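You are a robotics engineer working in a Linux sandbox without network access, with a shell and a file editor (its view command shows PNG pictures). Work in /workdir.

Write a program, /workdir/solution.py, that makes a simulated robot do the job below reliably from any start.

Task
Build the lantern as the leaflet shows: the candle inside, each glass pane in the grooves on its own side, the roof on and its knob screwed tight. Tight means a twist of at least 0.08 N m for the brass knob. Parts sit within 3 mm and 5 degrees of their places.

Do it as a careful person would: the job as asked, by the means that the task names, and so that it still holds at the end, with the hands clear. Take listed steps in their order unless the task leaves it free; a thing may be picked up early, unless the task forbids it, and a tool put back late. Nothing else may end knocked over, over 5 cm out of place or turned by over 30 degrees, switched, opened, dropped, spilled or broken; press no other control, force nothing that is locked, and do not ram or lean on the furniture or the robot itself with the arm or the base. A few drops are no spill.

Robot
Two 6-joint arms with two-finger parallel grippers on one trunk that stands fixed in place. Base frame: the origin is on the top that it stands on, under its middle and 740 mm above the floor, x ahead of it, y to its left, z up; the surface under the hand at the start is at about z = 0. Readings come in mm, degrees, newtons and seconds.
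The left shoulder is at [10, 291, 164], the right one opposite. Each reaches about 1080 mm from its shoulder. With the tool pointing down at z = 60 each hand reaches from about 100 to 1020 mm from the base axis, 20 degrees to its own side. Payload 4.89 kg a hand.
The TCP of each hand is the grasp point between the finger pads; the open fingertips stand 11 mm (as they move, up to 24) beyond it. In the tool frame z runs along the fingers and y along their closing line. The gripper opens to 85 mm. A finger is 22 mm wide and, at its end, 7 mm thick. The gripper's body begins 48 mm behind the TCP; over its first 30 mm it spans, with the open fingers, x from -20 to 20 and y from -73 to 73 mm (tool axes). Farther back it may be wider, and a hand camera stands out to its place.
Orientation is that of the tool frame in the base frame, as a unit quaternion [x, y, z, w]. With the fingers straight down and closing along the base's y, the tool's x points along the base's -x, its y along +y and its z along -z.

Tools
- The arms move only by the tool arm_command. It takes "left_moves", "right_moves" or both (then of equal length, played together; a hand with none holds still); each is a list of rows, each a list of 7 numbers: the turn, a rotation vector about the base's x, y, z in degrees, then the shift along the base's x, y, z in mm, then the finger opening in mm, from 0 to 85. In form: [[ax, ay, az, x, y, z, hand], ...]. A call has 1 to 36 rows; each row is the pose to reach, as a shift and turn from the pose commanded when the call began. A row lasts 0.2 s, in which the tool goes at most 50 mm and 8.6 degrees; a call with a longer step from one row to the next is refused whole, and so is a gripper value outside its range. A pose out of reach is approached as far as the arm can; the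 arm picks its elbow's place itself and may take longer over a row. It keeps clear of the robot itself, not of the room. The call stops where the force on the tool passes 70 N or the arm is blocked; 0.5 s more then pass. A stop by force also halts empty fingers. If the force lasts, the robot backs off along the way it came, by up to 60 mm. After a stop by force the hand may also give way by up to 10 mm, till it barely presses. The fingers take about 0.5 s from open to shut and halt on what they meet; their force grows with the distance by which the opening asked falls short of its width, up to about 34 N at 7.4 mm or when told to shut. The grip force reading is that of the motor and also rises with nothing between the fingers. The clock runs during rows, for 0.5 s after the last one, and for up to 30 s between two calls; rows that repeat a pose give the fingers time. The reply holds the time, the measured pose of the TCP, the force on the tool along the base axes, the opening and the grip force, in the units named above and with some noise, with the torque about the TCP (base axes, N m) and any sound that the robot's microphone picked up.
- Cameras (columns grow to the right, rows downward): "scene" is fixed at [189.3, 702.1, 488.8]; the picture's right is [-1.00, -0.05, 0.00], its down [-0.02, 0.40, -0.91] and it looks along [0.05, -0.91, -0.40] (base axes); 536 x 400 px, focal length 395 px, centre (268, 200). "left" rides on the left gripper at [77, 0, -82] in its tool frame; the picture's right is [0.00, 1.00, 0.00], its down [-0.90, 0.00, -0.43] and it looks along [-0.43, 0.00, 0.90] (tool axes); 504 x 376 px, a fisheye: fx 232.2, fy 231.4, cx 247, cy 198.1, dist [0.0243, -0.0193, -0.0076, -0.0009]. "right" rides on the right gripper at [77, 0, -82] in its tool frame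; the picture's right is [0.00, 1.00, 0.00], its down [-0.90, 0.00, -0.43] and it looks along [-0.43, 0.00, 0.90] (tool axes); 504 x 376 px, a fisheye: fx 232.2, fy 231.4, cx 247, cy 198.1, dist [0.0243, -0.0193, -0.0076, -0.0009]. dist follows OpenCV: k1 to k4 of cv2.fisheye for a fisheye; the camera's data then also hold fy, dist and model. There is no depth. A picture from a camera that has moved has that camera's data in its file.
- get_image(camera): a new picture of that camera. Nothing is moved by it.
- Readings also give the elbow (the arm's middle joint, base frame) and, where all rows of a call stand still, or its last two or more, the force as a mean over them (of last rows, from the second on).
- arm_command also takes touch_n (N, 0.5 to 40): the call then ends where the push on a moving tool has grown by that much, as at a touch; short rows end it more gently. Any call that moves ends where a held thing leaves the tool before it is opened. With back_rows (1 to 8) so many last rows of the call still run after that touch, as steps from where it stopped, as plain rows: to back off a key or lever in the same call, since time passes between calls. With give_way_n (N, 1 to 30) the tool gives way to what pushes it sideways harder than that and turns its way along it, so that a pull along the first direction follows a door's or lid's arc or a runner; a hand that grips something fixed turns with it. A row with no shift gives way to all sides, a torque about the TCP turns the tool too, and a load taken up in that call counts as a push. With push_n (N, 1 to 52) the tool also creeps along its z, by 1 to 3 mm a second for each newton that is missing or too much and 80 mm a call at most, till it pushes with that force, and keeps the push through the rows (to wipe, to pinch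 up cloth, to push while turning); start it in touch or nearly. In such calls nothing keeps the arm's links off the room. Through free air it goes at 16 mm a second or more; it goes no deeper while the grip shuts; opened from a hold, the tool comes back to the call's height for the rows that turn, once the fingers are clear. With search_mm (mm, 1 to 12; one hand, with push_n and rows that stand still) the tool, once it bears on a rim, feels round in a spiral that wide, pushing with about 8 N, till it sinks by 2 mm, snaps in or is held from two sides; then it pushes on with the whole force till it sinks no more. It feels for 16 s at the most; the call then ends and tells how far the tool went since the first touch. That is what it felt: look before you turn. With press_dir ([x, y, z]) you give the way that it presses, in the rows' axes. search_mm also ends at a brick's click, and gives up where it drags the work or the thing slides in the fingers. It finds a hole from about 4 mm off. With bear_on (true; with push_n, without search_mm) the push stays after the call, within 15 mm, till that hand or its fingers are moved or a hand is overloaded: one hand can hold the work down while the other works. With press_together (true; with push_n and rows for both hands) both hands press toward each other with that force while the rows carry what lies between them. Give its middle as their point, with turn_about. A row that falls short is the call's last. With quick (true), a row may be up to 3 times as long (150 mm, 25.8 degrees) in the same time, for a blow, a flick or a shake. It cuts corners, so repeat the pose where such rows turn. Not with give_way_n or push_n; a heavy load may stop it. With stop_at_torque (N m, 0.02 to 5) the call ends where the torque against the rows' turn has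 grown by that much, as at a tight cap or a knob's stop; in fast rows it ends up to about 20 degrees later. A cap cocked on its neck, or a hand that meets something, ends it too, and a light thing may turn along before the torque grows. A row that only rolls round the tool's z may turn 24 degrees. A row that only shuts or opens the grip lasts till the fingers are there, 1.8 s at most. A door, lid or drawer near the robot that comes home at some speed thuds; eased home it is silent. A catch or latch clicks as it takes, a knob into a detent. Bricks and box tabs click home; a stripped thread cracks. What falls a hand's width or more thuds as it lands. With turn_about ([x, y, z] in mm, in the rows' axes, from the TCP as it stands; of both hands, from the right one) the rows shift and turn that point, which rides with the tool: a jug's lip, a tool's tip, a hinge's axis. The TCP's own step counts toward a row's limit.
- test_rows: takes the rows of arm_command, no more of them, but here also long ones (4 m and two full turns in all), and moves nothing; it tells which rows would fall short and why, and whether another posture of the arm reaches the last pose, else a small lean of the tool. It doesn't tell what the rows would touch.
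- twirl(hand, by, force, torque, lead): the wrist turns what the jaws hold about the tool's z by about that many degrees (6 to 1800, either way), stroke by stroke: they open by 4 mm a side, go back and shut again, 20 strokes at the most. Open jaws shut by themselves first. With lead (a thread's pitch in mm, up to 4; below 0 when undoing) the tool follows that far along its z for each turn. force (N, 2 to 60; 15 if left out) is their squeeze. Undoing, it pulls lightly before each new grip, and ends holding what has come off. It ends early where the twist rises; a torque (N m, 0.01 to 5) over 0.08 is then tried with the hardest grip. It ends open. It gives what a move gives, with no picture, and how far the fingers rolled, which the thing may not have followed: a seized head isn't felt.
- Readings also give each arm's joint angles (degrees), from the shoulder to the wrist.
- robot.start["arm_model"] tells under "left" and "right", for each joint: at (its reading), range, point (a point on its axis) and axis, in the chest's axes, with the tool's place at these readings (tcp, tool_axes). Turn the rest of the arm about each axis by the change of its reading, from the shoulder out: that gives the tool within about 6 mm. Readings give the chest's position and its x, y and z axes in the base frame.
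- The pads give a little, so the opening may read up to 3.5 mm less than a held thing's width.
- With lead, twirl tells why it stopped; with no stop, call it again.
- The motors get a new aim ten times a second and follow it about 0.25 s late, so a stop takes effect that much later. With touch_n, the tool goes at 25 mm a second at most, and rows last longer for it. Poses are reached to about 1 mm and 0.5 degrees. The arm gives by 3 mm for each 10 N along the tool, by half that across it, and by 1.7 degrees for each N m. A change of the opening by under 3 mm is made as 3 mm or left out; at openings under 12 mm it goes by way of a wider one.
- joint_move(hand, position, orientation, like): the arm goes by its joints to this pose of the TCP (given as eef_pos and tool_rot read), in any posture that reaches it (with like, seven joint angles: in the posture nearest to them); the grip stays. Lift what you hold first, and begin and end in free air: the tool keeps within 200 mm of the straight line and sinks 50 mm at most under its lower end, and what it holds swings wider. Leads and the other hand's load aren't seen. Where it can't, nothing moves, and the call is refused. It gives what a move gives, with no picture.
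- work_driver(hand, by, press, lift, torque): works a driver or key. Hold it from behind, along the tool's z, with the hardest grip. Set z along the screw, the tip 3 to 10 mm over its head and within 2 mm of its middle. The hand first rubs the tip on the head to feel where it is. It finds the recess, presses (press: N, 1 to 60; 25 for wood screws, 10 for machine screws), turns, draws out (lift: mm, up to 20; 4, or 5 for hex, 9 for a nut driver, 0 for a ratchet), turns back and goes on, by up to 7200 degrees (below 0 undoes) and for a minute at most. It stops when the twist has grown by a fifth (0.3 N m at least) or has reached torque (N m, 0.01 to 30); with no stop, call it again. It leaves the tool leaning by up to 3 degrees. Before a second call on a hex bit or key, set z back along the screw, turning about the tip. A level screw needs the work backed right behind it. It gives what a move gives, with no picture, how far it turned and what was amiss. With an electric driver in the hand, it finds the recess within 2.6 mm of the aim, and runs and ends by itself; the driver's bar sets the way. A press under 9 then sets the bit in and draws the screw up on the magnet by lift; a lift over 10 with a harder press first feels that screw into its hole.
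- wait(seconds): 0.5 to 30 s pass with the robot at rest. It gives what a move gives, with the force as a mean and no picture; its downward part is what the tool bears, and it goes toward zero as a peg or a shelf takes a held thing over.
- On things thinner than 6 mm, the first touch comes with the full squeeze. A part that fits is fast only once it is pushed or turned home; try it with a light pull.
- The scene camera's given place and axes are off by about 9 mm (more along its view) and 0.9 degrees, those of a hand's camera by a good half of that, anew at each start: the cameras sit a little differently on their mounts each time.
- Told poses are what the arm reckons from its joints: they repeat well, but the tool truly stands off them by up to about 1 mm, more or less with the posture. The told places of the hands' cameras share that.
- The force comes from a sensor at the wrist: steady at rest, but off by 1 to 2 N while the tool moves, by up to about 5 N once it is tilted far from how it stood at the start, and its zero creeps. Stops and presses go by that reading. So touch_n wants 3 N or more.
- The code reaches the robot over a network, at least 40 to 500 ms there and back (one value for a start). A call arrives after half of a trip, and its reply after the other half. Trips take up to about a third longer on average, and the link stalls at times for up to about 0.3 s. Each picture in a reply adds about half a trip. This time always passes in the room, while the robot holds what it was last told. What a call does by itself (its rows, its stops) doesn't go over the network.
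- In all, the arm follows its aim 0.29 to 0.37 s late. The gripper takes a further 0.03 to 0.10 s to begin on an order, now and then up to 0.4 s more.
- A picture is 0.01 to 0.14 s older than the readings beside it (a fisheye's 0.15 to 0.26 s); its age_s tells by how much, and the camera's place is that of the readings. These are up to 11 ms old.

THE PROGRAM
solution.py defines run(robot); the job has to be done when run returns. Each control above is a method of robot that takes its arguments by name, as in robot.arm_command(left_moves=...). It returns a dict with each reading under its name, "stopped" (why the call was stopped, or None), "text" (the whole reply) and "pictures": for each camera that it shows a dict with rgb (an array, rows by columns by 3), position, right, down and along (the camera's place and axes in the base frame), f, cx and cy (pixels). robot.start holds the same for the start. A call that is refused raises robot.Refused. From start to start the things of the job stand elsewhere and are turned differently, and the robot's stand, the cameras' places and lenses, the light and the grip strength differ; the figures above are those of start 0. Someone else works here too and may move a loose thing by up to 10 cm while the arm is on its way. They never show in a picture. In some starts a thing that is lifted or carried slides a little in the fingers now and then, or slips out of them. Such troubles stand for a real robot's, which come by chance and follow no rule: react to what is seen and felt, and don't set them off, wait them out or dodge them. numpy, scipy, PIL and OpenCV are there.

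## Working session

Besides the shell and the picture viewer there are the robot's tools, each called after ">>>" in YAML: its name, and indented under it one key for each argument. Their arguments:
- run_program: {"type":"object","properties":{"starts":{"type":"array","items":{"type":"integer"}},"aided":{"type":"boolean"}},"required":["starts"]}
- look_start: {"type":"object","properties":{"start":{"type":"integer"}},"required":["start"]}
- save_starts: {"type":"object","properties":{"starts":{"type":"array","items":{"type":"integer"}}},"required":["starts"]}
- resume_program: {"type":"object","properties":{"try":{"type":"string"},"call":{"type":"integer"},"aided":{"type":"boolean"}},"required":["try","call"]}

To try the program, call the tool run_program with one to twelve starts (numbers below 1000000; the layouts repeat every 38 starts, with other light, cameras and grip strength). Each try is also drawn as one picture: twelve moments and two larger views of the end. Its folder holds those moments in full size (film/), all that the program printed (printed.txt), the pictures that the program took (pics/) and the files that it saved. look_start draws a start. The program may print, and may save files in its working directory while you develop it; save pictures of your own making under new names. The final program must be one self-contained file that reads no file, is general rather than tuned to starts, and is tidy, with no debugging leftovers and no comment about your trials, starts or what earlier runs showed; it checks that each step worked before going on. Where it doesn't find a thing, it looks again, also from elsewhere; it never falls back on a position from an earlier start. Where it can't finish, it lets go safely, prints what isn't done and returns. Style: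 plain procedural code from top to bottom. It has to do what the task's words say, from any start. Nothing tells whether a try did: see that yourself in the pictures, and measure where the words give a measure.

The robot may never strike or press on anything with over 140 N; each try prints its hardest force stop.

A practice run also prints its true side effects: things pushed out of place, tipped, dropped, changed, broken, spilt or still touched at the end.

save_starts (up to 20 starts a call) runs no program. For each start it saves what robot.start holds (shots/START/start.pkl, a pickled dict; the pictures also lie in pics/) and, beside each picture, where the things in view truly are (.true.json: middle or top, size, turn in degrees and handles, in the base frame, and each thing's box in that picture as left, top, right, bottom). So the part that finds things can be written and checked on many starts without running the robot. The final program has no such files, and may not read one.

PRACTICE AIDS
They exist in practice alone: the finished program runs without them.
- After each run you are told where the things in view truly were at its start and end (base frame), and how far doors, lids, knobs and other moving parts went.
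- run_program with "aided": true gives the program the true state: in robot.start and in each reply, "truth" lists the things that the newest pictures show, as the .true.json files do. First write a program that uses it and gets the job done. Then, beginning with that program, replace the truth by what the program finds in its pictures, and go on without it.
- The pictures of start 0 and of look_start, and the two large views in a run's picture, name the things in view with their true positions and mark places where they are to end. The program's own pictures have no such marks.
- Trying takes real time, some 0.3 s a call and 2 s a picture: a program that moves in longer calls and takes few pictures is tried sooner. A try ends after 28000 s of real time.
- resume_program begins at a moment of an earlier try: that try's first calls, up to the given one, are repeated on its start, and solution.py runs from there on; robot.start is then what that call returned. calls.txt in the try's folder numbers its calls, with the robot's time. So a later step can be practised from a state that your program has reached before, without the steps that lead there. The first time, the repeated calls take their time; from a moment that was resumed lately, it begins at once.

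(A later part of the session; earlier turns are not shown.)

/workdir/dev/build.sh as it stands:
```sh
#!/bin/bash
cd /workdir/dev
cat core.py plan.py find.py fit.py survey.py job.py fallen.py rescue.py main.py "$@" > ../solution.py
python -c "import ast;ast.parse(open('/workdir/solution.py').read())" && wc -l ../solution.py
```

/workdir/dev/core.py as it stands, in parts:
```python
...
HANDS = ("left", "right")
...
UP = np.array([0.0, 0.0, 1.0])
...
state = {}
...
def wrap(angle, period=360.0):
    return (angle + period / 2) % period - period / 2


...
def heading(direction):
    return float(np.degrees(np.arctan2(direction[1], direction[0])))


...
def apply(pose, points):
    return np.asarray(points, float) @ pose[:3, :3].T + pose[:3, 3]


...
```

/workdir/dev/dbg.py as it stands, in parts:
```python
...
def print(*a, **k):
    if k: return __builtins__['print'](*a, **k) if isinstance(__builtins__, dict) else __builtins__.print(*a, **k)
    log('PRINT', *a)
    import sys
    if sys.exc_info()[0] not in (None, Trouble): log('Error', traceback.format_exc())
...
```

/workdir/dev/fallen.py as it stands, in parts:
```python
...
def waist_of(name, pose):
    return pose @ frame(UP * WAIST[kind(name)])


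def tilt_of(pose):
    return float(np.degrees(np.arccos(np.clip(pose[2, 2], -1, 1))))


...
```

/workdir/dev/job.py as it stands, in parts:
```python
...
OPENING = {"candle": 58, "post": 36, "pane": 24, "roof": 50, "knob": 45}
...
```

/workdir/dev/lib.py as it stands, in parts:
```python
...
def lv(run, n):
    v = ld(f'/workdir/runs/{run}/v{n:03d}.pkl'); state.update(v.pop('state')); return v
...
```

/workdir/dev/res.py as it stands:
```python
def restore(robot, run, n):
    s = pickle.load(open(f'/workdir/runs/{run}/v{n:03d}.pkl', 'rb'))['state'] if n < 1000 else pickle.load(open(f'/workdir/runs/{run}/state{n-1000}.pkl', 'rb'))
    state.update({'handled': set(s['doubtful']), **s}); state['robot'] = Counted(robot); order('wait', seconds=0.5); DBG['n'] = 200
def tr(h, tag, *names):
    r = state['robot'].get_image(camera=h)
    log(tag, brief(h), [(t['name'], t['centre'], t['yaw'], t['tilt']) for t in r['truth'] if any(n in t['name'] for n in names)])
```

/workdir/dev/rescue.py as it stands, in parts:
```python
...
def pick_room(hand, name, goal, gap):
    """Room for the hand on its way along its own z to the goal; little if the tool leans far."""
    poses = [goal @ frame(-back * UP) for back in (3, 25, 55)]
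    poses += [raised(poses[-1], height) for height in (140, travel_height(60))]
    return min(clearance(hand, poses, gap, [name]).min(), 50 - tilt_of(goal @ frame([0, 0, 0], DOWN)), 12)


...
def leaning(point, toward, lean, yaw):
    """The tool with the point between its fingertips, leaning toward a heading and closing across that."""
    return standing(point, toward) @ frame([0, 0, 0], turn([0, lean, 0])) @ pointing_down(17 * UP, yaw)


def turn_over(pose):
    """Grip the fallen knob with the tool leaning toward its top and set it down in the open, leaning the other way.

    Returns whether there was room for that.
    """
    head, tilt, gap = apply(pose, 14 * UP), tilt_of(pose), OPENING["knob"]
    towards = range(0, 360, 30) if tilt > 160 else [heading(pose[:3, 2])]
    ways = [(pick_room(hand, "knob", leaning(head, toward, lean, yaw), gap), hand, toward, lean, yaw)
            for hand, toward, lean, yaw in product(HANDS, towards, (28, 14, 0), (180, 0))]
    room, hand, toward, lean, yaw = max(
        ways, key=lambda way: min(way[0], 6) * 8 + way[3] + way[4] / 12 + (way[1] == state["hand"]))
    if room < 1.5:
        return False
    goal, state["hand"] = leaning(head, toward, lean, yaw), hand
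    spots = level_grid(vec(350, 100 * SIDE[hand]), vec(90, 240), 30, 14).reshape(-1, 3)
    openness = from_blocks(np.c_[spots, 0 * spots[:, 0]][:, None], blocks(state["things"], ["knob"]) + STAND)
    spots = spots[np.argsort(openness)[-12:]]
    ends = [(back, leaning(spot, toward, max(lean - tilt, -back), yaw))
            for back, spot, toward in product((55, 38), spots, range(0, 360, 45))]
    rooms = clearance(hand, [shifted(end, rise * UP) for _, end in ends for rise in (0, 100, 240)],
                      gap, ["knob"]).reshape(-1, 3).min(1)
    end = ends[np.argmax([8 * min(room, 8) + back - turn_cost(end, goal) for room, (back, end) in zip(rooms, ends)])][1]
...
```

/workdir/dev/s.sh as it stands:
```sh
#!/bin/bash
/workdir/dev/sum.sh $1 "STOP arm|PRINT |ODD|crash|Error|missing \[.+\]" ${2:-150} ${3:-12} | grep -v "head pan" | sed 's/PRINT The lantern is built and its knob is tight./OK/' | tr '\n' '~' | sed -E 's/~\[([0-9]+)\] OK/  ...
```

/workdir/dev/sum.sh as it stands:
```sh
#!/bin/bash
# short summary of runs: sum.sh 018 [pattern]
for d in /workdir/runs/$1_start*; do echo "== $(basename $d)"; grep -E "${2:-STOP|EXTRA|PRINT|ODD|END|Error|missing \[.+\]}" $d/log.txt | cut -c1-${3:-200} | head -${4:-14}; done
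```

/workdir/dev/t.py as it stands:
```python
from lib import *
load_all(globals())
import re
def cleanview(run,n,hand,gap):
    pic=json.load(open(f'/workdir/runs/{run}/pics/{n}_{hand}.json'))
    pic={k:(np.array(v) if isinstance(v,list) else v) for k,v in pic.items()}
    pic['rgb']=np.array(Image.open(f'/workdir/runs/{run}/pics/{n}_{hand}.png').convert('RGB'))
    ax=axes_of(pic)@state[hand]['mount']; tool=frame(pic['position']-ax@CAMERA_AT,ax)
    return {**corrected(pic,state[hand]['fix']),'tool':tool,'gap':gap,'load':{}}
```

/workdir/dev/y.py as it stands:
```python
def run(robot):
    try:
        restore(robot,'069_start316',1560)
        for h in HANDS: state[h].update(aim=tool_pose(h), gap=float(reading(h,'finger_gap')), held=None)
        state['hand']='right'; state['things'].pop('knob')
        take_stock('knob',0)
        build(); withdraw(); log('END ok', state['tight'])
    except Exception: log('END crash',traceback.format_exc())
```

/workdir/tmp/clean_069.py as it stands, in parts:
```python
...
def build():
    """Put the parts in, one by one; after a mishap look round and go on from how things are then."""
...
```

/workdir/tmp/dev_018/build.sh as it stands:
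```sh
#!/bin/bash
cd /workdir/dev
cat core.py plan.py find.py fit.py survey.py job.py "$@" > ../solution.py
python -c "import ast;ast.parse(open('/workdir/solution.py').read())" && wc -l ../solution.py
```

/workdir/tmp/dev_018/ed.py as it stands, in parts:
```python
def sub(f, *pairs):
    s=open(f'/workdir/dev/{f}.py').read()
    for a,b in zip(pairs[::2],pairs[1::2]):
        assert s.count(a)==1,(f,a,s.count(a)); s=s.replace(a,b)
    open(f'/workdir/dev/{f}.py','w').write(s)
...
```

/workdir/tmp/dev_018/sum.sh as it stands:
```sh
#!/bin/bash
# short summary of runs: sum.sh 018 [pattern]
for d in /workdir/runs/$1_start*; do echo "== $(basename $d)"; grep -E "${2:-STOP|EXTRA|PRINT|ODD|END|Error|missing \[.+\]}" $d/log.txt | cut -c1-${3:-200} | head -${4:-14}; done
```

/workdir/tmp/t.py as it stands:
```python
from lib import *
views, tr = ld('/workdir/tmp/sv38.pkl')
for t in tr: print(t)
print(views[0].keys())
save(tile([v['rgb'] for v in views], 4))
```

```bash
cd /workdir/dev; export PYTHONPATH=.:$PYTHONPATH; ls ../runs/070_start316/state*; cat > t9.py <<'E'
exec(open('t.py').read())
import time
for n,at,hd in ((214,(85,-92),-5),(228,(74,-67),-6),(276,(88,-70),-10),(289,(96,-81),-28),(303,(92,-55),43)):
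    lv('070_start316',n); pose=state['things']['knob']; print(np.round(waist_of('knob',pose)[:3,3]),heading(pose[:3,2]))
    head=apply(pose,14*UP); t=time.time()
    W=[(round(pick_room(hand,'knob',leaning(head,toward,lean,yaw),gap),1),hand[0],toward,lean,yaw,gap) for hand,toward,lean,yaw,gap in product(HANDS,range(0,360,15),(28,14,0),(180,0),(45,36))]
    for g in (45,36): print('  ',[ (float(w[0]),*w[1:5]) for w in sorted(W,reverse=True) if w[5]==g][:7])
    print(time.time()-t)
E
python t9.py
```

```text
../runs/070_start316/state103.pkl
../runs/070_start316/state173.pkl
../runs/070_start316/state236.pkl
../runs/070_start316/state304.pkl
../runs/070_start316/state341.pkl
../runs/070_start316/state36.pkl
../runs/070_start316/state406.pkl
../runs/070_start316/state467.pkl
../runs/070_start316/state528.pkl
../runs/070_start316/state585.pkl
../runs/070_start316/state642.pkl
../runs/070_start316/state704.pkl
[ 85. -93.  13.] -10.109321190535963
   [(6.9, 'r', 195, 28, 180), (6.6, 'r', 210, 28, 180), (6.5, 'r', 195, 14, 180), (4.0, 'r', 210, 14, 180), (2.8, 'l', 225, 28, 0), (1.9, 'r', 225, 14, 180), (1.6, 'l', 255, 28, 0)]
   [(8.7, 'r', 195, 28, 180), (6.6, 'r', 210, 28, 180), (6.5, 'r', 195, 14, 180), (4.0, 'r', 210, 14, 180), (2.8, 'l', 225, 28, 0), (1.9, 'r', 225, 14, 180), (1.6, 'l', 255, 28, 0)]
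1.2972440719604492
[ 75. -68.  13.] -15.26550560244095
   [(10.6, 'l', 255, 28, 0), (7.3, 'l', 240, 28, 0), (2.7, 'r', 240, 14, 180), (-0.2, 'r', 225, 14, 180), (-0.9, 'r', 255, 14, 180), (-0.9, 'r', 255, 14, 0), (-0.9, 'l', 255, 14, 180)]
   [(10.6, 'l', 255, 28, 0), (8.4, 'l', 240, 28, 0), (4.0, 'r', 240, 14, 180), (0.8, 'r', 225, 14, 180), (-0.9, 'r', 255, 14, 180), (-0.9, 'r', 255, 14, 0), (-0.9, 'l', 255, 14, 180)]
1.2691664695739746
[ 89. -71.  13.] 9.296526757551163
   [(0.4, 'l', 225, 28, 180), (0.1, 'l', 240, 28, 0), (-1.5, 'r', 210, 28, 180), (-2.4, 'r', 225, 28, 180), (-3.4, 'r', 225, 28, 0), (-3.4, 'l', 225, 28, 0), (-3.6, 'l', 255, 28, 180)]
   [(0.4, 'l', 225, 28, 180), (0.2, 'r', 210, 28, 180), (0.1, 'l', 240, 28, 0), (-2.4, 'r', 225, 28, 180), (-2.8, 'l', 255, 28, 180), (-2.8, 'l', 255, 28, 0), (-3.4, 'r', 225, 28, 0)]
1.2559430599212646
[ 96. -81.  13.] 47.99764218676678
   [(9.1, 'r', 210, 28, 180), (0.4, 'r', 195, 28, 180), (-4.9, 'l', 240, 28, 0), (-5.0, 'r', 195, 14, 180), (-5.9, 'l', 225, 28, 180), (-7.9, 'r', 210, 14, 180), (-8.1, 'l', 210, 14, 180)]
   [(11.1, 'r', 210, 28, 180), (0.4, 'r', 195, 28, 180), (-4.9, 'l', 240, 28, 0), (-5.0, 'r', 195, 14, 180), (-5.9, 'l', 225, 28, 180), (-6.8, 'l', 255, 28, 180), (-6.8, 'l', 255, 28, 0)]
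1.2604453563690186
[ 93. -57.  13.] -31.20505517028313
   [(3.8, 'l', 240, 28, 180), (-2.4, 'r', 225, 28, 180), (-4.2, 'l', 240, 28, 0), (-7.1, 'l', 255, 28, 180), (-7.1, 'l', 255, 28, 0), (-7.6, 'r', 225, 28, 0), (-9.8, 'r', 240, 14, 180)]
   [(5.8, 'l', 240, 28, 180), (-0.7, 'r', 225, 28, 180), (-4.2, 'l', 240, 28, 0), (-7.1, 'l', 255, 28, 180), (-7.1, 'l', 255, 28, 0), (-7.6, 'r', 225, 28, 0), (-9.3, 'r', 225, 14, 180)]
1.2729721069335938
```

```bash
cd /workdir/dev; export PYTHONPATH=.:$PYTHONPATH; python - <<'E'
from ed import *
sub('rescue','''    Returns whether there was room for that.
    """
    head, tilt, gap = apply(pose, 14 * UP), tilt_of(pose), OPENING["knob"]
    towards = range(0, 360, 30) if tilt > 160 else [heading(pose[:3, 2])]
    ways = [(pick_room(hand, "knob", leaning(head, toward, lean, yaw), gap), hand, toward, lean, yaw)
            for hand, toward, lean, yaw in product(HANDS, towards, (28, 14, 0), (180, 0))]
    room, hand, toward, lean, yaw = max(
        ways, key=lambda way: min(way[0], 6) * 8 + way[3] + way[4] / 12 + (way[1] == state["hand"]))
    if room < 1.5:
        return False
''','''    In a tight place it is gripped from wherever there is room and only carried out. Returns whether there was any.
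    """
    head, gap, ways = apply(pose, 14 * UP), 40, []
    for hand, aside, lean, yaw in product(HANDS, range(-180, 180, 15), (28, 14, 0), (180, 0)):
        toward, off = heading(pose[:3, 2]) + aside, abs(aside) * (tilt_of(pose) < 160)
        room = pick_room(hand, "knob", leaning(head, toward, lean, yaw), gap)
        merit = 8 * min(room, 6) + lean + yaw / 12 + (hand == state["hand"]) - min(off, 60) - 0.2 * abs(wrap(off, 180))
        if room > 1.5:
            ways.append((merit, hand, toward, lean, yaw, tilt_of(pose) * (off < 45)))
    if not ways:
        return False
    _, hand, toward, lean, yaw, tilt = max(ways)
''')
E
grep -n "def turn_over" -A36 rescue.py; ./build.sh dbg.py res.py y.py
```

```text
137:def turn_over(pose):
138-    """Grip the fallen knob with the tool leaning toward its top and set it down in the open, leaning the other way.
139-
140-    In a tight place it is gripped from wherever there is room and only carried out. Returns whether there was any.
141-    """
142-    head, gap, ways = apply(pose, 14 * UP), 40, []
143-    for hand, aside, lean, yaw in product(HANDS, range(-180, 180, 15), (28, 14, 0), (180, 0)):
144-        toward, off = heading(pose[:3, 2]) + aside, abs(aside) * (tilt_of(pose) < 160)
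145-        room = pick_room(hand, "knob", leaning(head, toward, lean, yaw), gap)
146-        merit = 8 * min(room, 6) + lean + yaw / 12 + (hand == state["hand"]) - min(off, 60) - 0.2 * abs(wrap(off, 180))
147-        if room > 1.5:
148-            ways.append((merit, hand, toward, lean, yaw, tilt_of(pose) * (off < 45)))
149-    if not ways:
150-        return False
151-    _, hand, toward, lean, yaw, tilt = max(ways)
152-    goal, state["hand"] = leaning(head, toward, lean, yaw), hand
153-    spots = level_grid(vec(350, 100 * SIDE[hand]), vec(90, 240), 30, 14).reshape(-1, 3)
154-    openness = from_blocks(np.c_[spots, 0 * spots[:, 0]][:, None], blocks(state["things"], ["knob"]) + STAND)
155-    spots = spots[np.argsort(openness)[-12:]]
156-    ends = [(back, leaning(spot, toward, max(lean - tilt, -back), yaw))
157-            for back, spot, toward in product((55, 38), spots, range(0, 360, 45))]
158-    rooms = clearance(hand, [shifted(end, rise * UP) for _, end in ends for rise in (0, 100, 240)],
159-                      gap, ["knob"]).reshape(-1, 3).min(1)
160-    end = ends[np.argmax([8 * min(room, 8) + back - turn_cost(end, goal) for room, (back, end) in zip(rooms, ends)])][1]
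161-    travel(hand, goal @ frame(-55 * UP), gap=gap)
162-    settle(hand, goal @ frame(-20 * UP), np.zeros(3), 0.6)
163-    go(hand, state[hand]["aim"] @ frame(20 * UP), step=3, touch_n=5)
164-    go(hand, gap=0, rest=2)
165-    state[hand]["held"] = {"name": "knob", "grip": np.linalg.inv(state["things"].pop("knob")) @ goal, "from": end,
166-                           "width": WIDTH["knob"], "by top": False}
167-    check_hold(hand)
168-    set_down(hand)
169-    return True
170-
171-
172-def hand_over(giver):
173-    """Hold the part upright for the other hand, which takes it by its top."""
2042 ../solution.py
```

>>> resume_program:
  try: "069_start316"
  call: 473
  aided: true

```text
start 316: the program ran to its end; ended at 1605 s after 354 calls; force stops 0; side effects: none; picture: runs/071_start316/film.png
truly, at the start (base frame, mm): lantern base middle [187.0, -64.0, 15.0], turned -82.0 degrees; grooved post middle [438.0, -78.0, 71.0], turned 76.0 degrees; grooved post middle [427.0, -124.0, 71.0], turned 166.0 degrees; grooved post middle [416.0, -171.0, 71.0], turned 76.0 degrees; grooved post middle [404.0, -218.0, 71.0], turned 166.0 degrees; battery candle middle [114.0, -190.0, 17.0], turned -109.0 degrees; glass pane middle [234.0, 167.0, 60.0], turned -65.0 degrees; glass pane middle [389.0, 178.0, 60.0], turned -73.0 degrees; glass pane middle [185.0, 270.0, 60.0], turned -65.0 degrees; glass pane middle [425.0, 70.0, 60.0], turned -73.0 degrees; copper roof middle [272.0, -326.0, 32.0], turned 102.0 degrees; brass knob middle [85.0, -128.0, 13.0], turned -151.0 degrees; lantern leaflet middle [637.0, 47.0, 133.0], turned -101.0 degrees; pane holder middle [407.0, 124.0, 10.0], turned -73.0 degrees; post holder middle [421.0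, -148.0, 11.0], turned -104.0 degrees; pane holder middle [208.0, 218.0, 10.0], turned -65.0 degrees
truly, at the end (base frame, mm): lantern base middle [187.0, -64.0, 15.0], turned -84.0 degrees; grooved post middle [138.0, -24.0, 69.0], turned -84.0 degrees; grooved post middle [228.0, -15.0, 69.0], turned -173.0 degrees; grooved post middle [237.0, -104.0, 69.0], turned 96.0 degrees; glass pane middle [232.0, -59.0, 76.0], turned -84.0 degrees; glass pane middle [183.0, -19.0, 76.0], turned -174.0 degrees; copper roof middle [187.0, -64.0, 157.0], turned -173.0 degrees; brass knob middle [187.0, -64.0, 191.0], turned -121.0 degrees
```

```bash
cd /workdir/runs; grep -vE "  fit|weight|EXTRA|FIND|found|missing|STOCK|SPOT" 071_start316/log.txt | sed -E 's/ +/ /g' | cut -c1-200 | head -60
```

```text
[18] ODD {'name': 'brass knob', 'centre': [85.0, -92.0, 15.0], 'size': [26.0, 26.0, 26.0], 'yaw': -1.0, 'tilt': 127, 'foot_top_z': [-5.0, 34.0]}
[36] ODD {'name': 'brass knob', 'centre': [85.0, -92.0, 15.0], 'size': [26.0, 26.0, 26.0], 'yaw': -1.0, 'tilt': 127, 'foot_top_z': [-5.0, 34.0]}
[50] search knob [209, 210, 211] [ 85.6 -93.2 13.1] tilt 146.0 | err [-0.8 -0.9 0.1] yaw 0.0 tilt 127
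[64] search knob [209, 210, 211, 212, 213, 214] [ 85.9 -92.9 13.3] tilt 138.9 | err [-0.7 -0.8 0.2] yaw 0.0 tilt 127
[64] TURN tilt 139.3
[69] set down r t948.4 p[76.1, -94.2, 31.4] F[0.4, 0.5, 0.4] T[-0.08, 0.09, -0.03] gap 27.2 lean 28 to [ 434.36 -345.64 29.01] y-135.00 l[19.02 19.02]
[74] turned True r t961.6 p[434.4, -344.9, 71.8] F[0.3, 1.2, 0.0] T[-0.15, 0.06, -0.05] gap 44.0
[74] PRINT At the knob: the knob had to be turned over.
[91] ODD {'name': 'brass knob', 'centre': [441.0, -338.0, 15.0], 'size': [26.0, 26.0, 26.0], 'yaw': 36.0, 'tilt': 127, 'foot_top_z': [-5.0, 34.0]}
[109] ODD {'name': 'brass knob', 'centre': [441.0, -338.0, 15.0], 'size': [26.0, 26.0, 26.0], 'yaw': 36.0, 'tilt': 127, 'foot_top_z': [-5.0, 34.0]}
[123] search knob [223, 224, 225] [ 440.5 -338. 12.1] tilt 160.5 | err [-1.2 0.3 -0.5] yaw 0.0 tilt 127
[135] search knob [223, 224, 225, 226, 227, 228] [ 441.1 -337.8 13. ] tilt 126.1 | err [-1.8 -0.4 -0.5] yaw 0.0 tilt 127
[135] TURN tilt 128.5
[141] set down r t1088.5 p[447.0, -336.0, 29.6] F[-0.3, 0.3, 0.4] T[-0.06, -0.1, 0.08] gap 26.0 lean 28 to [ 400.15 -330.15 23.75] y-45.00 l[ 33.19 -33.19]
[147] turned True r t1111.4 p[399.9, -330.8, 63.5] F[-0.2, -1.1, 0.6] T[0.15, -0.01, 0.13] gap 42.8
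[147] PRINT At the knob: the knob had to be turned over.
[164] ODD {'name': 'brass knob', 'centre': [410.0, -345.0, 13.0], 'size': [26.0, 26.0, 26.0], 'yaw': 141.0, 'tilt': 59, 'foot_top_z': [-6.0, 31.0]}
[182] ODD {'name': 'brass knob', 'centre': [410.0, -345.0, 13.0], 'size': [26.0, 26.0, 26.0], 'yaw': 141.0, 'tilt': 59, 'foot_top_z': [-6.0, 31.0]}
[196] search knob [237, 238, 239] [ 408.4 -345.2 12.2] tilt 159.6 | err [-2.4 -0.1 1.5] yaw 0.0 tilt 59
[208] search knob [237, 238, 239, 240, 241, 242] [ 409.6 -345.9 12.6] tilt 64.7 | err [-2. 0.6 -1.5] yaw 0.0 tilt 59
[208] TURN tilt 65.7
[213] set down r t1234.0 p[413.9, -350.8, 28.1] F[0.1, 1.7, 0.2] T[-0.25, -0.02, 0.11] gap 26.0 lean 28 to [ 432.65 -332.65 27.45] y-45.00 l[ 24.78 -24.78]
[218] turned True r t1247.2 p[432.7, -333.0, 67.5] F[0.5, -1.0, 0.2] T[0.14, 0.06, 0.03] gap 42.8
[218] PRINT At the knob: the knob had to be turned over.
[267] search knob [251, 252, 253] [ 440.9 -340.7 11.8] tilt 163.9 | err [-1.7 0.1 1.2] yaw 0.0 tilt 0
[279] search knob [251, 252, 253, 254, 255, 256] [ 441.3 -340.8 12.8] tilt 153.0 | err [-1.8 0.1 2. ] yaw 0.0 tilt 0
[279] TAKE knob cpu 72
[279] plan knob 11.8 right lean 0
[294] PUT right grip [-0.21 0.16 26. ] y-0.04 l[-0.16 -0.01]
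[311] peck knob off [0.1 0. ] -> above -1.2 r t1405.5 p[185.5, -64.7, 210.0] F[0.9, 0.7, 0.5] T[-0.09, 0.1, 0.02] gap 25.6
[316] shows knob True False
[320] shows knob True False
[334] shows knob True False
[342] shows knob True False
[351] STOP twirl the twist at the wrist rose to the torque asked for
[354] END ok True
```

```bash
cd /workdir/dev; ./build.sh dbg.py
```

```text
2028 ../solution.py
```

>>> run_program:
  starts: [315,318,316,257,258,259,260,261,262,263,264,265]
  aided: true

```text
start 315: the program ran to its end; ended at 1231 s after 569 calls; force stops 0; side effects: none; picture: runs/072_start315/film.png
truly, at the start (base frame, mm): lantern base middle [170.0, 163.0, 15.0], turned 142.0 degrees; grooved post middle [326.0, -62.0, 71.0], turned 93.0 degrees; grooved post middle [329.0, -110.0, 71.0], turned -177.0 degrees; grooved post middle [332.0, -158.0, 71.0], turned 93.0 degrees; grooved post middle [334.0, -206.0, 71.0], turned -177.0 degrees; battery candle middle [398.0, -294.0, 17.0], turned -16.0 degrees; glass pane middle [277.0, 319.0, 60.0], turned -88.0 degrees; glass pane middle [404.0, 251.0, 60.0], turned -109.0 degrees; glass pane middle [273.0, 433.0, 60.0], turned -88.0 degrees; glass pane middle [369.0, 143.0, 60.0], turned -109.0 degrees; copper roof middle [139.0, -122.0, 32.0], turned 133.0 degrees; brass knob middle [378.0, 32.0, 13.0], turned -63.0 degrees; lantern leaflet middle [600.0, 126.0, 133.0], turned -98.0 degrees; post holder middle [330.0, -134.0, 11.0], turned -87.0 degrees; pane holder middle [387.0, 197.0, 10.0], turned -109.0 degrees; pane holder middle [274.0, 376.0, 10.0], turned -88.0 degrees
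truly, at the end (base frame, mm): lantern base middle [171.0, 162.0, 15.0], turned 142.0 degrees; grooved post middle [163.0, 225.0, 69.0], turned -128.0 degrees; grooved post middle [107.0, 155.0, 69.0], turned -38.0 degrees; grooved post middle [178.0, 99.0, 69.0], turned 52.0 degrees; grooved post middle [234.0, 170.0, 69.0], turned 142.0 degrees; battery candle middle [170.0, 162.0, 39.0], turned -24.0 degrees; glass pane middle [206.0, 134.0, 76.0], turned 52.0 degrees; glass pane middle [198.0, 198.0, 76.0], turned 142.0 degrees; glass pane middle [135.0, 190.0, 76.0], turned 52.0 degrees; glass pane middle [142.0, 127.0, 76.0], turned 142.0 degrees; copper roof middle [170.0, 162.0, 157.0], turned 143.0 degrees; brass knob middle [170.0, 162.0, 191.0], turned -62.0 degrees

start 318: the program ran to its end; ended at 1238 s after 660 calls; force stops 0; side effects: none; picture: runs/072_start318/film.png
truly, at the start (base frame, mm): lantern base middle [235.0, 67.0, 15.0], turned -88.0 degrees; grooved post middle [465.0, -53.0, 71.0], turned 73.0 degrees; grooved post middle [450.0, -99.0, 71.0], turned 163.0 degrees; grooved post middle [436.0, -145.0, 71.0], turned 73.0 degrees; grooved post middle [422.0, -191.0, 71.0], turned 163.0 degrees; battery candle middle [196.0, 196.0, 17.0], turned -14.0 degrees; glass pane middle [227.0, 305.0, 60.0], turned -74.0 degrees; glass pane middle [335.0, 410.0, 60.0], turned -96.0 degrees; glass pane middle [195.0, 415.0, 60.0], turned -74.0 degrees; glass pane middle [326.0, 296.0, 60.0], turned -96.0 degrees; copper roof middle [92.0, -238.0, 32.0], turned -28.0 degrees; brass knob middle [364.0, 196.0, 13.0], turned -121.0 degrees; lantern leaflet middle [640.0, 48.0, 133.0], turned -86.0 degrees;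 post holder middle [443.0, -122.0, 11.0], turned -107.0 degrees; pane holder middle [331.0, 353.0, 10.0], turned -96.0 degrees
truly, at the end (base frame, mm): lantern base middle [235.0, 67.0, 15.0], turned -88.0 degrees; grooved post middle [192.0, 21.0, 69.0], turned 3.0 degrees; grooved post middle [279.0, 114.0, 69.0], turned -178.0 degrees; grooved post middle [189.0, 111.0, 69.0], turned -88.0 degrees; grooved post middle [282.0, 24.0, 69.0], turned 92.0 degrees; battery candle middle [236.0, 66.0, 39.0], turned -12.0 degrees; glass pane middle [237.0, 22.0, 76.0], turned -178.0 degrees; glass pane middle [280.0, 69.0, 76.0], turned 92.0 degrees; glass pane middle [233.0, 113.0, 76.0], turned -178.0 degrees; glass pane middle [190.0, 66.0, 76.0], turned 92.0 degrees; copper roof middle [235.0, 67.0, 157.0], turned 3.0 degrees; brass knob middle [235.0, 67.0, 191.0], turned -52.0 degrees

start 316: the program ran to its end; ended at 1105 s after 572 calls; force stops 0; side effects: none; picture: runs/072_start316/film.png
truly, at the start (base frame, mm): lantern base middle [187.0, -64.0, 15.0], turned -82.0 degrees; grooved post middle [438.0, -78.0, 71.0], turned 76.0 degrees; grooved post middle [427.0, -124.0, 71.0], turned 166.0 degrees; grooved post middle [416.0, -171.0, 71.0], turned 76.0 degrees; grooved post middle [404.0, -218.0, 71.0], turned 166.0 degrees; battery candle middle [114.0, -190.0, 17.0], turned -109.0 degrees; glass pane middle [234.0, 167.0, 60.0], turned -65.0 degrees; glass pane middle [389.0, 178.0, 60.0], turned -73.0 degrees; glass pane middle [185.0, 270.0, 60.0], turned -65.0 degrees; glass pane middle [425.0, 70.0, 60.0], turned -73.0 degrees; copper roof middle [272.0, -326.0, 32.0], turned 102.0 degrees; brass knob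 middle [85.0, -128.0, 13.0], turned -151.0 degrees; lantern leaflet middle [637.0, 47.0, 133.0], turned -101.0 degrees; pane holder middle [407.0, 124.0, 10.0], turned -73.0 degrees; post holder middle [421.0, -148.0, 11.0], turned -104.0 degrees; pane holder middle [208.0, 218.0, 10.0], turned -65.0 degrees
truly, at the end (base frame, mm): lantern base middle [186.0, -64.0, 15.0], turned -88.0 degrees; grooved post middle [139.0, -20.0, 69.0], turned -88.0 degrees; grooved post middle [229.0, -17.0, 69.0], turned -178.0 degrees; grooved post middle [142.0, -110.0, 69.0], turned 2.0 degrees; grooved post middle [232.0, -107.0, 69.0], turned 92.0 degrees; battery candle middle [186.0, -64.0, 39.0], turned -107.0 degrees; glass pane middle [187.0, -109.0, 76.0], turned -178.0 degrees; glass pane middle [231.0, -62.0, 76.0], turned -88.0 degrees; glass pane middle [184.0, -19.0, 76.0], turned -178.0 degrees; glass pane middle [141.0, -65.0, 76.0], turned -88.0 degrees; copper roof middle [186.0, -64.0, 157.0], turned -178.0 degrees; brass knob middle [186.0, -64.0, 191.0], turned -145.0 degrees

start 257: the program ran to its end; ended at 996 s after 534 calls; force stops 0; side effects: none; picture: runs/072_start257/film.png
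truly, at the start (base frame, mm): lantern base middle [325.0, -51.0, 15.0], turned -73.0 degrees; grooved post middle [340.0, -204.0, 71.0], turned 92.0 degrees; grooved post middle [342.0, -251.0, 71.0], turned -178.0 degrees; grooved post middle [344.0, -299.0, 71.0], turned 92.0 degrees; grooved post middle [346.0, -347.0, 71.0], turned -178.0 degrees; battery candle middle [174.0, -185.0, 17.0], turned 109.0 degrees; glass pane middle [212.0, 174.0, 60.0], turned -85.0 degrees; glass pane middle [337.0, 292.0, 60.0], turned -85.0 degrees; glass pane middle [201.0, 288.0, 60.0], turned -85.0 degrees; glass pane middle [349.0, 178.0, 60.0], turned -85.0 degrees; copper roof middle [135.0, -75.0, 32.0], turned -169.0 degrees; brass knob middle [113.0, 170.0, 13.0], turned -105.0 degrees; lantern leaflet middle [566.0, 20.0, 133.0], turned -102.0 degrees; pane holder middle [343.0, 235.0, 10.0], turned -85.0 degrees; post holder middle [343.0, -275.0, 11.0], turned -88.0 degrees
truly, at the end (base frame, mm): lantern base middle [325.0, -50.0, 15.0], turned -73.0 degrees; grooved post middle [355.0, 6.0, 69.0], turned -163.0 degrees; grooved post middle [380.0, -81.0, 69.0], turned 107.0 degrees; grooved post middle [294.0, -106.0, 69.0], turned 17.0 degrees; grooved post middle [269.0, -20.0, 69.0], turned -73.0 degrees; battery candle middle [324.0, -50.0, 39.0], turned 126.0 degrees; glass pane middle [337.0, -94.0, 76.0], turned 17.0 degrees; glass pane middle [368.0, -38.0, 76.0], turned 107.0 degrees; glass pane middle [281.0, -63.0, 76.0], turned 107.0 degrees; copper roof middle [324.0, -50.0, 157.0], turned -73.0 degrees; brass knob middle [324.0, -50.0, 191.0], turned -87.0 degrees

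start 258: the program ran to its end; ended at 1068 s after 540 calls; force stops 0; side effects: none; picture: runs/072_start258/film.png
truly, at the start (base frame, mm): lantern base middle [259.0, 38.0, 15.0], turned -73.0 degrees; grooved post middle [414.0, -120.0, 71.0], turned 70.0 degrees; grooved post middle [398.0, -165.0, 71.0], turned 160.0 degrees; grooved post middle [381.0, -210.0, 71.0], turned 70.0 degrees; grooved post middle [365.0, -255.0, 71.0], turned 160.0 degrees; battery candle middle [143.0, -142.0, 17.0], turned -24.0 degrees; glass pane middle [219.0, 213.0, 60.0], turned -89.0 degrees; glass pane middle [395.0, 139.0, 60.0], turned -83.0 degrees; glass pane middle [216.0, 327.0, 60.0], turned -89.0 degrees; glass pane middle [412.0, 26.0, 60.0], turned -83.0 degrees; copper roof middle [202.0, -296.0, 32.0], turned -56.0 degrees; brass knob middle [247.0, -86.0, 13.0], turned -53.0 degrees; lantern leaflet middle [595.0, -42.0, 133.0], turned -87.0 degrees; post holder middle [389.0, -188.0, 11.0], turned -110.0 degrees; pane holder middle [404.0, 83.0, 10.0], turned -83.0 degrees
truly, at the end (base frame, mm): lantern base middle [258.0, 40.0, 15.0], turned -81.0 degrees; grooved post middle [221.0, -11.0, 69.0], turned 10.0 degrees; grooved post middle [206.0, 77.0, 69.0], turned -80.0 degrees; glass pane middle [214.0, 33.0, 76.0], turned 100.0 degrees; copper roof middle [258.0, 41.0, 157.0], turned 10.0 degrees; brass knob middle [258.0, 41.0, 191.0], turned -102.0 degrees

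start 259: the program did not end by itself; ended at 476 s after 258 calls; force stops 0; side effects: none; picture: runs/072_start259/film.png
truly, at the start (base frame, mm): lantern base middle [180.0, 137.0, 15.0], turned 170.0 degrees; grooved post middle [370.0, -81.0, 71.0], turned 106.0 degrees; grooved post middle [382.0, -127.0, 71.0], turned -164.0 degrees; grooved post middle [395.0, -173.0, 71.0], turned 106.0 degrees; grooved post middle [408.0, -220.0, 71.0], turned -164.0 degrees; battery candle middle [251.0, -18.0, 17.0], turned -118.0 degrees; glass pane middle [248.0, 314.0, 60.0], turned -89.0 degrees; glass pane middle [382.0, 392.0, 60.0], turned -112.0 degrees; glass pane middle [246.0, 428.0, 60.0], turned -89.0 degrees; glass pane middle [341.0, 285.0, 60.0], turned -112.0 degrees; copper roof middle [169.0, -218.0, 32.0], turned 24.0 degrees; brass knob middle [370.0, 193.0, 13.0], turned -44.0 degrees; lantern leaflet middle [626.0, 25.0, 133.0], turned -102.0 degrees; post holder middle [389.0, -150.0, 11.0], turned -74.0 degrees; pane holder middle [362.0, 338.0, 10.0], turned -112.0 degrees; picture slat middle [415.0, 885.0, 54.0], turned -90.0 degrees
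truly, at the end (base frame, mm): lantern base middle [181.0, 136.0, 15.0], turned 170.0 degrees; grooved post middle [180.0, 80.0, 30.0], turned 51.0 degrees; grooved post middle [218.0, 84.0, 69.0], turned 80.0 degrees; grooved post middle [233.0, 173.0, 69.0], turned 170.0 degrees; grooved post middle [408.0, -220.0, 71.0], turned -164.0 degrees; battery candle middle [181.0, 136.0, 39.0], turned -98.0 degrees; glass pane middle [382.0, 392.0, 60.0], turned -112.0 degrees; glass pane middle [341.0, 285.0, 60.0], turned -112.0 degrees; copper roof middle [169.0, -218.0, 32.0], turned 24.0 degrees; brass knob middle [370.0, 193.0, 13.0], turned -44.0 degrees; post holder middle [389.0, -150.0, 11.0], turned -74.0 degrees; pane holder middle [246.0, 371.0, 10.0], turned -89.0 degrees; pane holder middle [362.0, 338.0, 10.0], turned -112.0 degrees; lantern leaflet middle [626.0, 25.0, 133.0], turned -102.0 degrees

start 260: the program ran to its end; ended at 1210 s after 600 calls; force stops 0; side effects: none; picture: runs/072_start260/film.png
truly, at the start (base frame, mm): lantern base middle [169.0, 48.0, 15.0], turned -131.0 degrees; grooved post middle [384.0, -113.0, 71.0], turned 90.0 degrees; grooved post middle [384.0, -161.0, 71.0], turned -180.0 degrees; grooved post middle [384.0, -209.0, 71.0], turned 90.0 degrees; grooved post middle [385.0, -257.0, 71.0], turned -180.0 degrees; battery candle middle [399.0, 60.0, 17.0], turned 86.0 degrees; glass pane middle [209.0, 297.0, 60.0], turned -109.0 degrees; glass pane middle [367.0, 374.0, 60.0], turned -64.0 degrees; glass pane middle [247.0, 405.0, 60.0], turned -109.0 degrees; glass pane middle [420.0, 274.0, 60.0], turned -64.0 degrees; copper roof middle [208.0, -136.0, 32.0], turned -124.0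 degrees; brass knob middle [228.0, -262.0, 13.0], turned -51.0 degrees; lantern leaflet middle [620.0, 161.0, 133.0], turned -95.0 degrees; pane holder middle [393.0, 324.0, 10.0], turned -64.0 degrees; post holder middle [384.0, -185.0, 11.0], turned -90.0 degrees; pane holder middle [227.0, 351.0, 10.0], turned -109.0 degrees
truly, at the end (base frame, mm): lantern base middle [170.0, 47.0, 15.0], turned -131.0 degrees; grooved post middle [106.0, 43.0, 69.0], turned -41.0 degrees; glass pane middle [140.0, 14.0, 76.0], turned 139.0 degrees; copper roof middle [169.0, 47.0, 157.0], turned -130.0 degrees; brass knob middle [169.0, 47.0, 191.0], turned 2.0 degrees

start 261: the program ran to its end; ended at 1165 s after 609 calls; force stops 0; side effects: none; picture: runs/072_start261/film.png
truly, at the start (base frame, mm): lantern base middle [173.0, 125.0, 15.0], turned 157.0 degrees; grooved post middle [289.0, -77.0, 71.0], turned 89.0 degrees; grooved post middle [288.0, -125.0, 71.0], turned 179.0 degrees; grooved post middle [287.0, -173.0, 71.0], turned 89.0 degrees; grooved post middle [286.0, -221.0, 71.0], turned 179.0 degrees; battery candle middle [373.0, -189.0, 17.0], turned -176.0 degrees; glass pane middle [208.0, 297.0, 60.0], turned -81.0 degrees; glass pane middle [372.0, 296.0, 60.0], turned -86.0 degrees; glass pane middle [191.0, 410.0, 60.0], turned -81.0 degrees; glass pane middle [383.0, 182.0, 60.0], turned -86.0 degrees; copper roof middle [155.0, -71.0, 32.0], turned -20.0 degrees; brass knob middle [285.0, 24.0, 13.0], turned 63.0 degrees; lantern leaflet middle [556.0, 175.0, 133.0], turned -88.0 degrees; pane holder middle [198.0, 353.0, 10.0], turned -81.0 degrees; pane holder middle [377.0, 239.0, 10.0], turned -86.0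 degrees; post holder middle [287.0, -149.0, 11.0], turned -91.0 degrees
truly, at the end (base frame, mm): lantern base middle [172.0, 127.0, 15.0], turned 148.0 degrees; grooved post middle [110.0, 112.0, 69.0], turned -32.0 degrees; grooved post middle [187.0, 65.0, 69.0], turned 59.0 degrees; grooved post middle [234.0, 141.0, 69.0], turned 148.0 degrees; grooved post middle [158.0, 189.0, 69.0], turned -122.0 degrees; battery candle middle [172.0, 127.0, 39.0], turned 122.0 degrees; glass pane middle [211.0, 103.0, 76.0], turned 58.0 degrees; glass pane middle [196.0, 165.0, 76.0], turned 149.0 degrees; glass pane middle [134.0, 150.0, 76.0], turned -121.0 degrees; glass pane middle [149.0, 88.0, 76.0], turned 149.0 degrees; copper roof middle [172.0, 127.0, 157.0], turned 59.0 degrees; brass knob middle [172.0, 127.0, 191.0], turned 6.0 degrees

start 262: the program ran to its end; ended at 1020 s after 517 calls; force stops 0; side effects: none; picture: runs/072_start262/film.png
truly, at the start (base frame, mm): lantern base middle [419.0, -158.0, 15.0], turned 179.0 degrees; grooved post middle [363.0, -263.0, 71.0], turned 91.0 degrees; grooved post middle [364.0, -311.0, 71.0], turned -179.0 degrees; grooved post middle [365.0, -359.0, 71.0], turned 91.0 degrees; grooved post middle [366.0, -407.0, 71.0], turned -179.0 degrees; battery candle middle [259.0, -531.0, 17.0], turned -38.0 degrees; glass pane middle [112.0, 19.0, 60.0], turned -98.0 degrees; glass pane middle [238.0, 94.0, 60.0], turned -63.0 degrees; glass pane middle [128.0, 132.0, 60.0], turned -98.0 degrees; glass pane middle [293.0, -6.0, 60.0], turned -63.0 degrees; copper roof middle [244.0, -286.0, 32.0], turned 88.0 degrees; brass knob middle [182.0, -147.0, 13.0], turned -17.0 degrees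; lantern leaflet middle [632.0, -114.0, 133.0], turned -82.0 degrees; post holder middle [365.0, -335.0, 11.0], turned -89.0 degrees; pane holder middle [265.0, 44.0, 10.0], turned -63.0 degrees
truly, at the end (base frame, mm): lantern base middle [419.0, -158.0, 15.0], turned 179.0 degrees; grooved post middle [375.0, -112.0, 69.0], turned -92.0 degrees; glass pane middle [373.0, -157.0, 76.0], turned -91.0 degrees; copper roof middle [418.0, -158.0, 157.0], turned 89.0 degrees; brass knob middle [418.0, -158.0, 191.0], turned 13.0 degrees

start 263: the program ran to its end; ended at 978 s after 533 calls; force stops 0; side effects: none; picture: runs/072_start263/film.png
truly, at the start (base frame, mm): lantern base middle [398.0, -132.0, 15.0], turned -163.0 degrees; grooved post middle [446.0, -306.0, 71.0], turned 78.0 degrees; grooved post middle [436.0, -353.0, 71.0], turned 168.0 degrees; grooved post middle [427.0, -400.0, 71.0], turned 78.0 degrees; grooved post middle [417.0, -447.0, 71.0], turned 168.0 degrees; battery candle middle [237.0, -97.0, 17.0], turned 146.0 degrees; glass pane middle [169.0, 36.0, 60.0], turned -73.0 degrees; glass pane middle [348.0, 135.0, 60.0], turned -109.0 degrees; glass pane middle [137.0, 145.0, 60.0], turned -73.0 degrees; glass pane middle [313.0, 27.0, 60.0], turned -109.0 degrees; copper roof middle [259.0, -460.0, 32.0], turned 58.0 degrees; brass knob middle [246.0, -318.0, 13.0], turned 167.0 degrees; lantern leaflet middle [617.0, -56.0, 133.0], turned -90.0 degrees; post holder middle [432.0, -377.0, 11.0], turned -102.0 degrees; pane holder middle [331.0, 81.0, 10.0], turned -109.0 degrees
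truly, at the end (base frame, mm): lantern base middle [398.0, -132.0, 15.0], turned -164.0 degrees; grooved post middle [454.0, -162.0, 69.0], turned 107.0 degrees; grooved post middle [368.0, -188.0, 69.0], turned 17.0 degrees; grooved post middle [342.0, -101.0, 69.0], turned -74.0 degrees; glass pane middle [411.0, -175.0, 76.0], turned 16.0 degrees; glass pane middle [355.0, -145.0, 76.0], turned 107.0 degrees; copper roof middle [398.0, -132.0, 157.0], turned 17.0 degrees; brass knob middle [398.0, -132.0, 191.0], turned -171.0 degrees

start 264: the program ran to its end; ended at 1142 s after 531 calls; force stops 0; side effects: none; picture: runs/072_start264/film.png
truly, at the start (base frame, mm): lantern base middle [348.0, -36.0, 15.0], turned -104.0 degrees; grooved post middle [361.0, -176.0, 71.0], turned 104.0 degrees; grooved post middle [373.0, -222.0, 71.0], turned -166.0 degrees; grooved post middle [384.0, -269.0, 71.0], turned 104.0 degrees; grooved post middle [395.0, -316.0, 71.0], turned -166.0 degrees; battery candle middle [154.0, 12.0, 17.0], turned -99.0 degrees; glass pane middle [256.0, 174.0, 60.0], turned -96.0 degrees; glass pane middle [413.0, 256.0, 60.0], turned -115.0 degrees; glass pane middle [267.0, 287.0, 60.0], turned -96.0 degrees; glass pane middle [366.0, 152.0, 60.0], turned -115.0 degrees; copper roof middle [187.0, -223.0, 32.0], turned 176.0 degrees; brass knob middle [224.0, 43.0, 13.0], turned -108.0 degrees; lantern leaflet middle [622.0, 16.0, 133.0], turned -96.0 degrees; post holder middle [378.0, -246.0, 11.0], turned -76.0 degrees; pane holder middle [389.0, 204.0, 10.0], turned -115.0 degrees; pane holder middle [260.0, 231.0, 10.0], turned -96.0 degrees
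truly, at the end (base frame, mm): lantern base middle [348.0, -36.0, 15.0], turned -104.0 degrees; grooved post middle [316.0, 19.0, 69.0], turned -104.0 degrees; grooved post middle [294.0, -68.0, 69.0], turned -14.0 degrees; glass pane middle [305.0, -25.0, 76.0], turned 76.0 degrees; copper roof middle [348.0, -36.0, 157.0], turned 167.0 degrees; brass knob middle [348.0, -36.0, 191.0], turned -90.0 degrees

start 265: the program ran to its end; ended at 1039 s after 528 calls; force stops 0; side effects: none; picture: runs/072_start265/film.png
truly, at the start (base frame, mm): lantern base middle [178.0, -63.0, 15.0], turned 35.0 degrees; grooved post middle [347.0, -101.0, 71.0], turned 99.0 degrees; grooved post middle [355.0, -149.0, 71.0], turned -171.0 degrees; grooved post middle [363.0, -196.0, 71.0], turned 99.0 degrees; grooved post middle [370.0, -243.0, 71.0], turned -171.0 degrees; battery candle middle [142.0, 129.0, 17.0], turned -63.0 degrees; glass pane middle [264.0, 94.0, 60.0], turned -85.0 degrees; glass pane middle [396.0, 244.0, 60.0], turned -94.0 degrees; glass pane middle [253.0, 207.0, 60.0], turned -85.0 degrees; glass pane middle [391.0, 130.0, 60.0], turned -94.0 degrees; copper roof middle [91.0, -248.0, 32.0], turned 151.0 degrees; brass knob middle [487.0, -381.0, 13.0], turned -85.0 degrees; lantern leaflet middle [603.0, -104.0, 133.0], turned -72.0 degrees; post holder middle [359.0, -172.0, 11.0], turned -81.0 degrees; pane holder middle [393.0, 187.0, 10.0], turned -94.0 degrees; pane holder middle [257.0, 150.0, 10.0], turned -85.0 degrees
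truly, at the end (base frame, mm): lantern base middle [178.0, -62.0, 15.0], turned 21.0 degrees; grooved post middle [237.0, -88.0, 69.0], turned 112.0 degrees; grooved post middle [120.0, -37.0, 69.0], turned -68.0 degrees; grooved post middle [153.0, -121.0, 69.0], turned 22.0 degrees; grooved post middle [204.0, -4.0, 69.0], turned -158.0 degrees; battery candle middle [178.0, -62.0, 39.0], turned -101.0 degrees; glass pane middle [195.0, -104.0, 76.0], turned -158.0 degrees; glass pane middle [220.0, -46.0, 76.0], turned 112.0 degrees; glass pane middle [162.0, -20.0, 76.0], turned 22.0 degrees; glass pane middle [136.0, -79.0, 76.0], turned 112.0 degrees; copper roof middle [178.0, -62.0, 157.0], turned -158.0 degrees; brass knob middle [178.0, -62.0, 191.0], turned -57.0 degrees
```

```bash
cd /workdir; dev/s.sh 072 170 14
```

```text
== 072_start257 OK@534
== 072_start258 OK@540
== 072_start259
[204] STOP arm_command stopped in row 12 (left hand): the held thing left the tool; the commanded pose is now the measured one
[204] PRINT At the post 3: the left arm stopped: stopped in row 12 (left hand): the held thing left the tool; the commanded pose is now the measured one.
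[222]   ODD {'name': 'grooved post', 'centre': [180.0, 80.0, 30.0], 'size': [16.0, 16.0, 130.0], 'yaw': 51.0, 'tilt': 90, 'foot_top_z': [22.0, 38.0]}
[240]   ODD {'name': 'grooved post', 'centre': [180.0, 80.0, 30.0], 'size': [16.0, 16.0, 130.0], 'yaw': 51.0, 'tilt': 90, 'foot_top_z': [22.0, 38.0]}
[240] missing ['post 3']
== 072_start260
[76] PRINT At the candle: the candle is not where it was. OK@600
== 072_start261 OK@609
== 072_start262 OK@517
== 072_start263 OK@533
== 072_start264 OK@531
== 072_start265 OK@528
== 072_start315
[340] PRINT At the green pane: no free way for the left arm. OK@569
== 072_start316 OK@572
== 072_start318
[267] PRINT At the red pane: the left arm stopped: it fell short.
[412] STOP arm_command stopped in row 4 (right hand): the held thing left the tool; the commanded pose is now the measured one
[412] PRINT At the green pane: the right arm stopped: stopped in row 4 (right hand): the held thing left the tool; the commanded pose is now the measured one. OK@660
```

```bash
cd /workdir; ls runs | tail -20; ls runs/072_start259; tail -30 runs/072_start259/printed.txt; tail -20 runs/072_start259/calls.txt
```

```text
069_start318
069_start319
069_start320
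069_start321
069_start322
069_start323
070_start316
071_start316
072_start257
072_start258
072_start259
072_start260
072_start261
072_start262
072_start263
072_start264
072_start265
072_start315
072_start316
072_start318
calls.txt
film
film.png
log.txt
pics
printed.txt
solution.py
state105.pkl
state144.pkl
state184.pkl
state240.pkl
state68.pkl
v001.pkl
v002.pkl
v003.pkl
v004.pkl
v005.pkl
v006.pkl
v007.pkl
v008.pkl
v009.pkl
v010.pkl
v011.pkl
v012.pkl
v013.pkl
v014.pkl
v015.pkl
v016.pkl
v017.pkl
v018.pkl
v019.pkl
v020.pkl
v021.pkl
v022.pkl
v023.pkl
v024.pkl
v025.pkl
v026.pkl
v027.pkl
v028.pkl
v029.pkl
v030.pkl
v031.pkl
v032.pkl
v033.pkl
v034.pkl
v035.pkl
v036.pkl
v037.pkl
v038.pkl
v039.pkl
v040.pkl
v041.pkl
v042.pkl
v043.pkl
v044.pkl
v045.pkl
v046.pkl
v047.pkl
v048.pkl
v049.pkl
v050.pkl
v051.pkl
239 416.5 s wait
240 416.7 s get_image
241 447.9 s arm_command
242 451.3 s arm_command
243 452.6 s arm_command
244 456.5 s arm_command
245 457.7 s wait
246 457.9 s get_image
247 459.3 s arm_command
248 461.4 s arm_command
249 462.6 s wait
250 462.8 s get_image
251 464.2 s arm_command
252 466.2 s arm_command
253 467.5 s wait
254 467.7 s get_image
255 471.2 s arm_command
256 474.1 s arm_command
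257 475.4 s wait
258 475.6 s get_image
```

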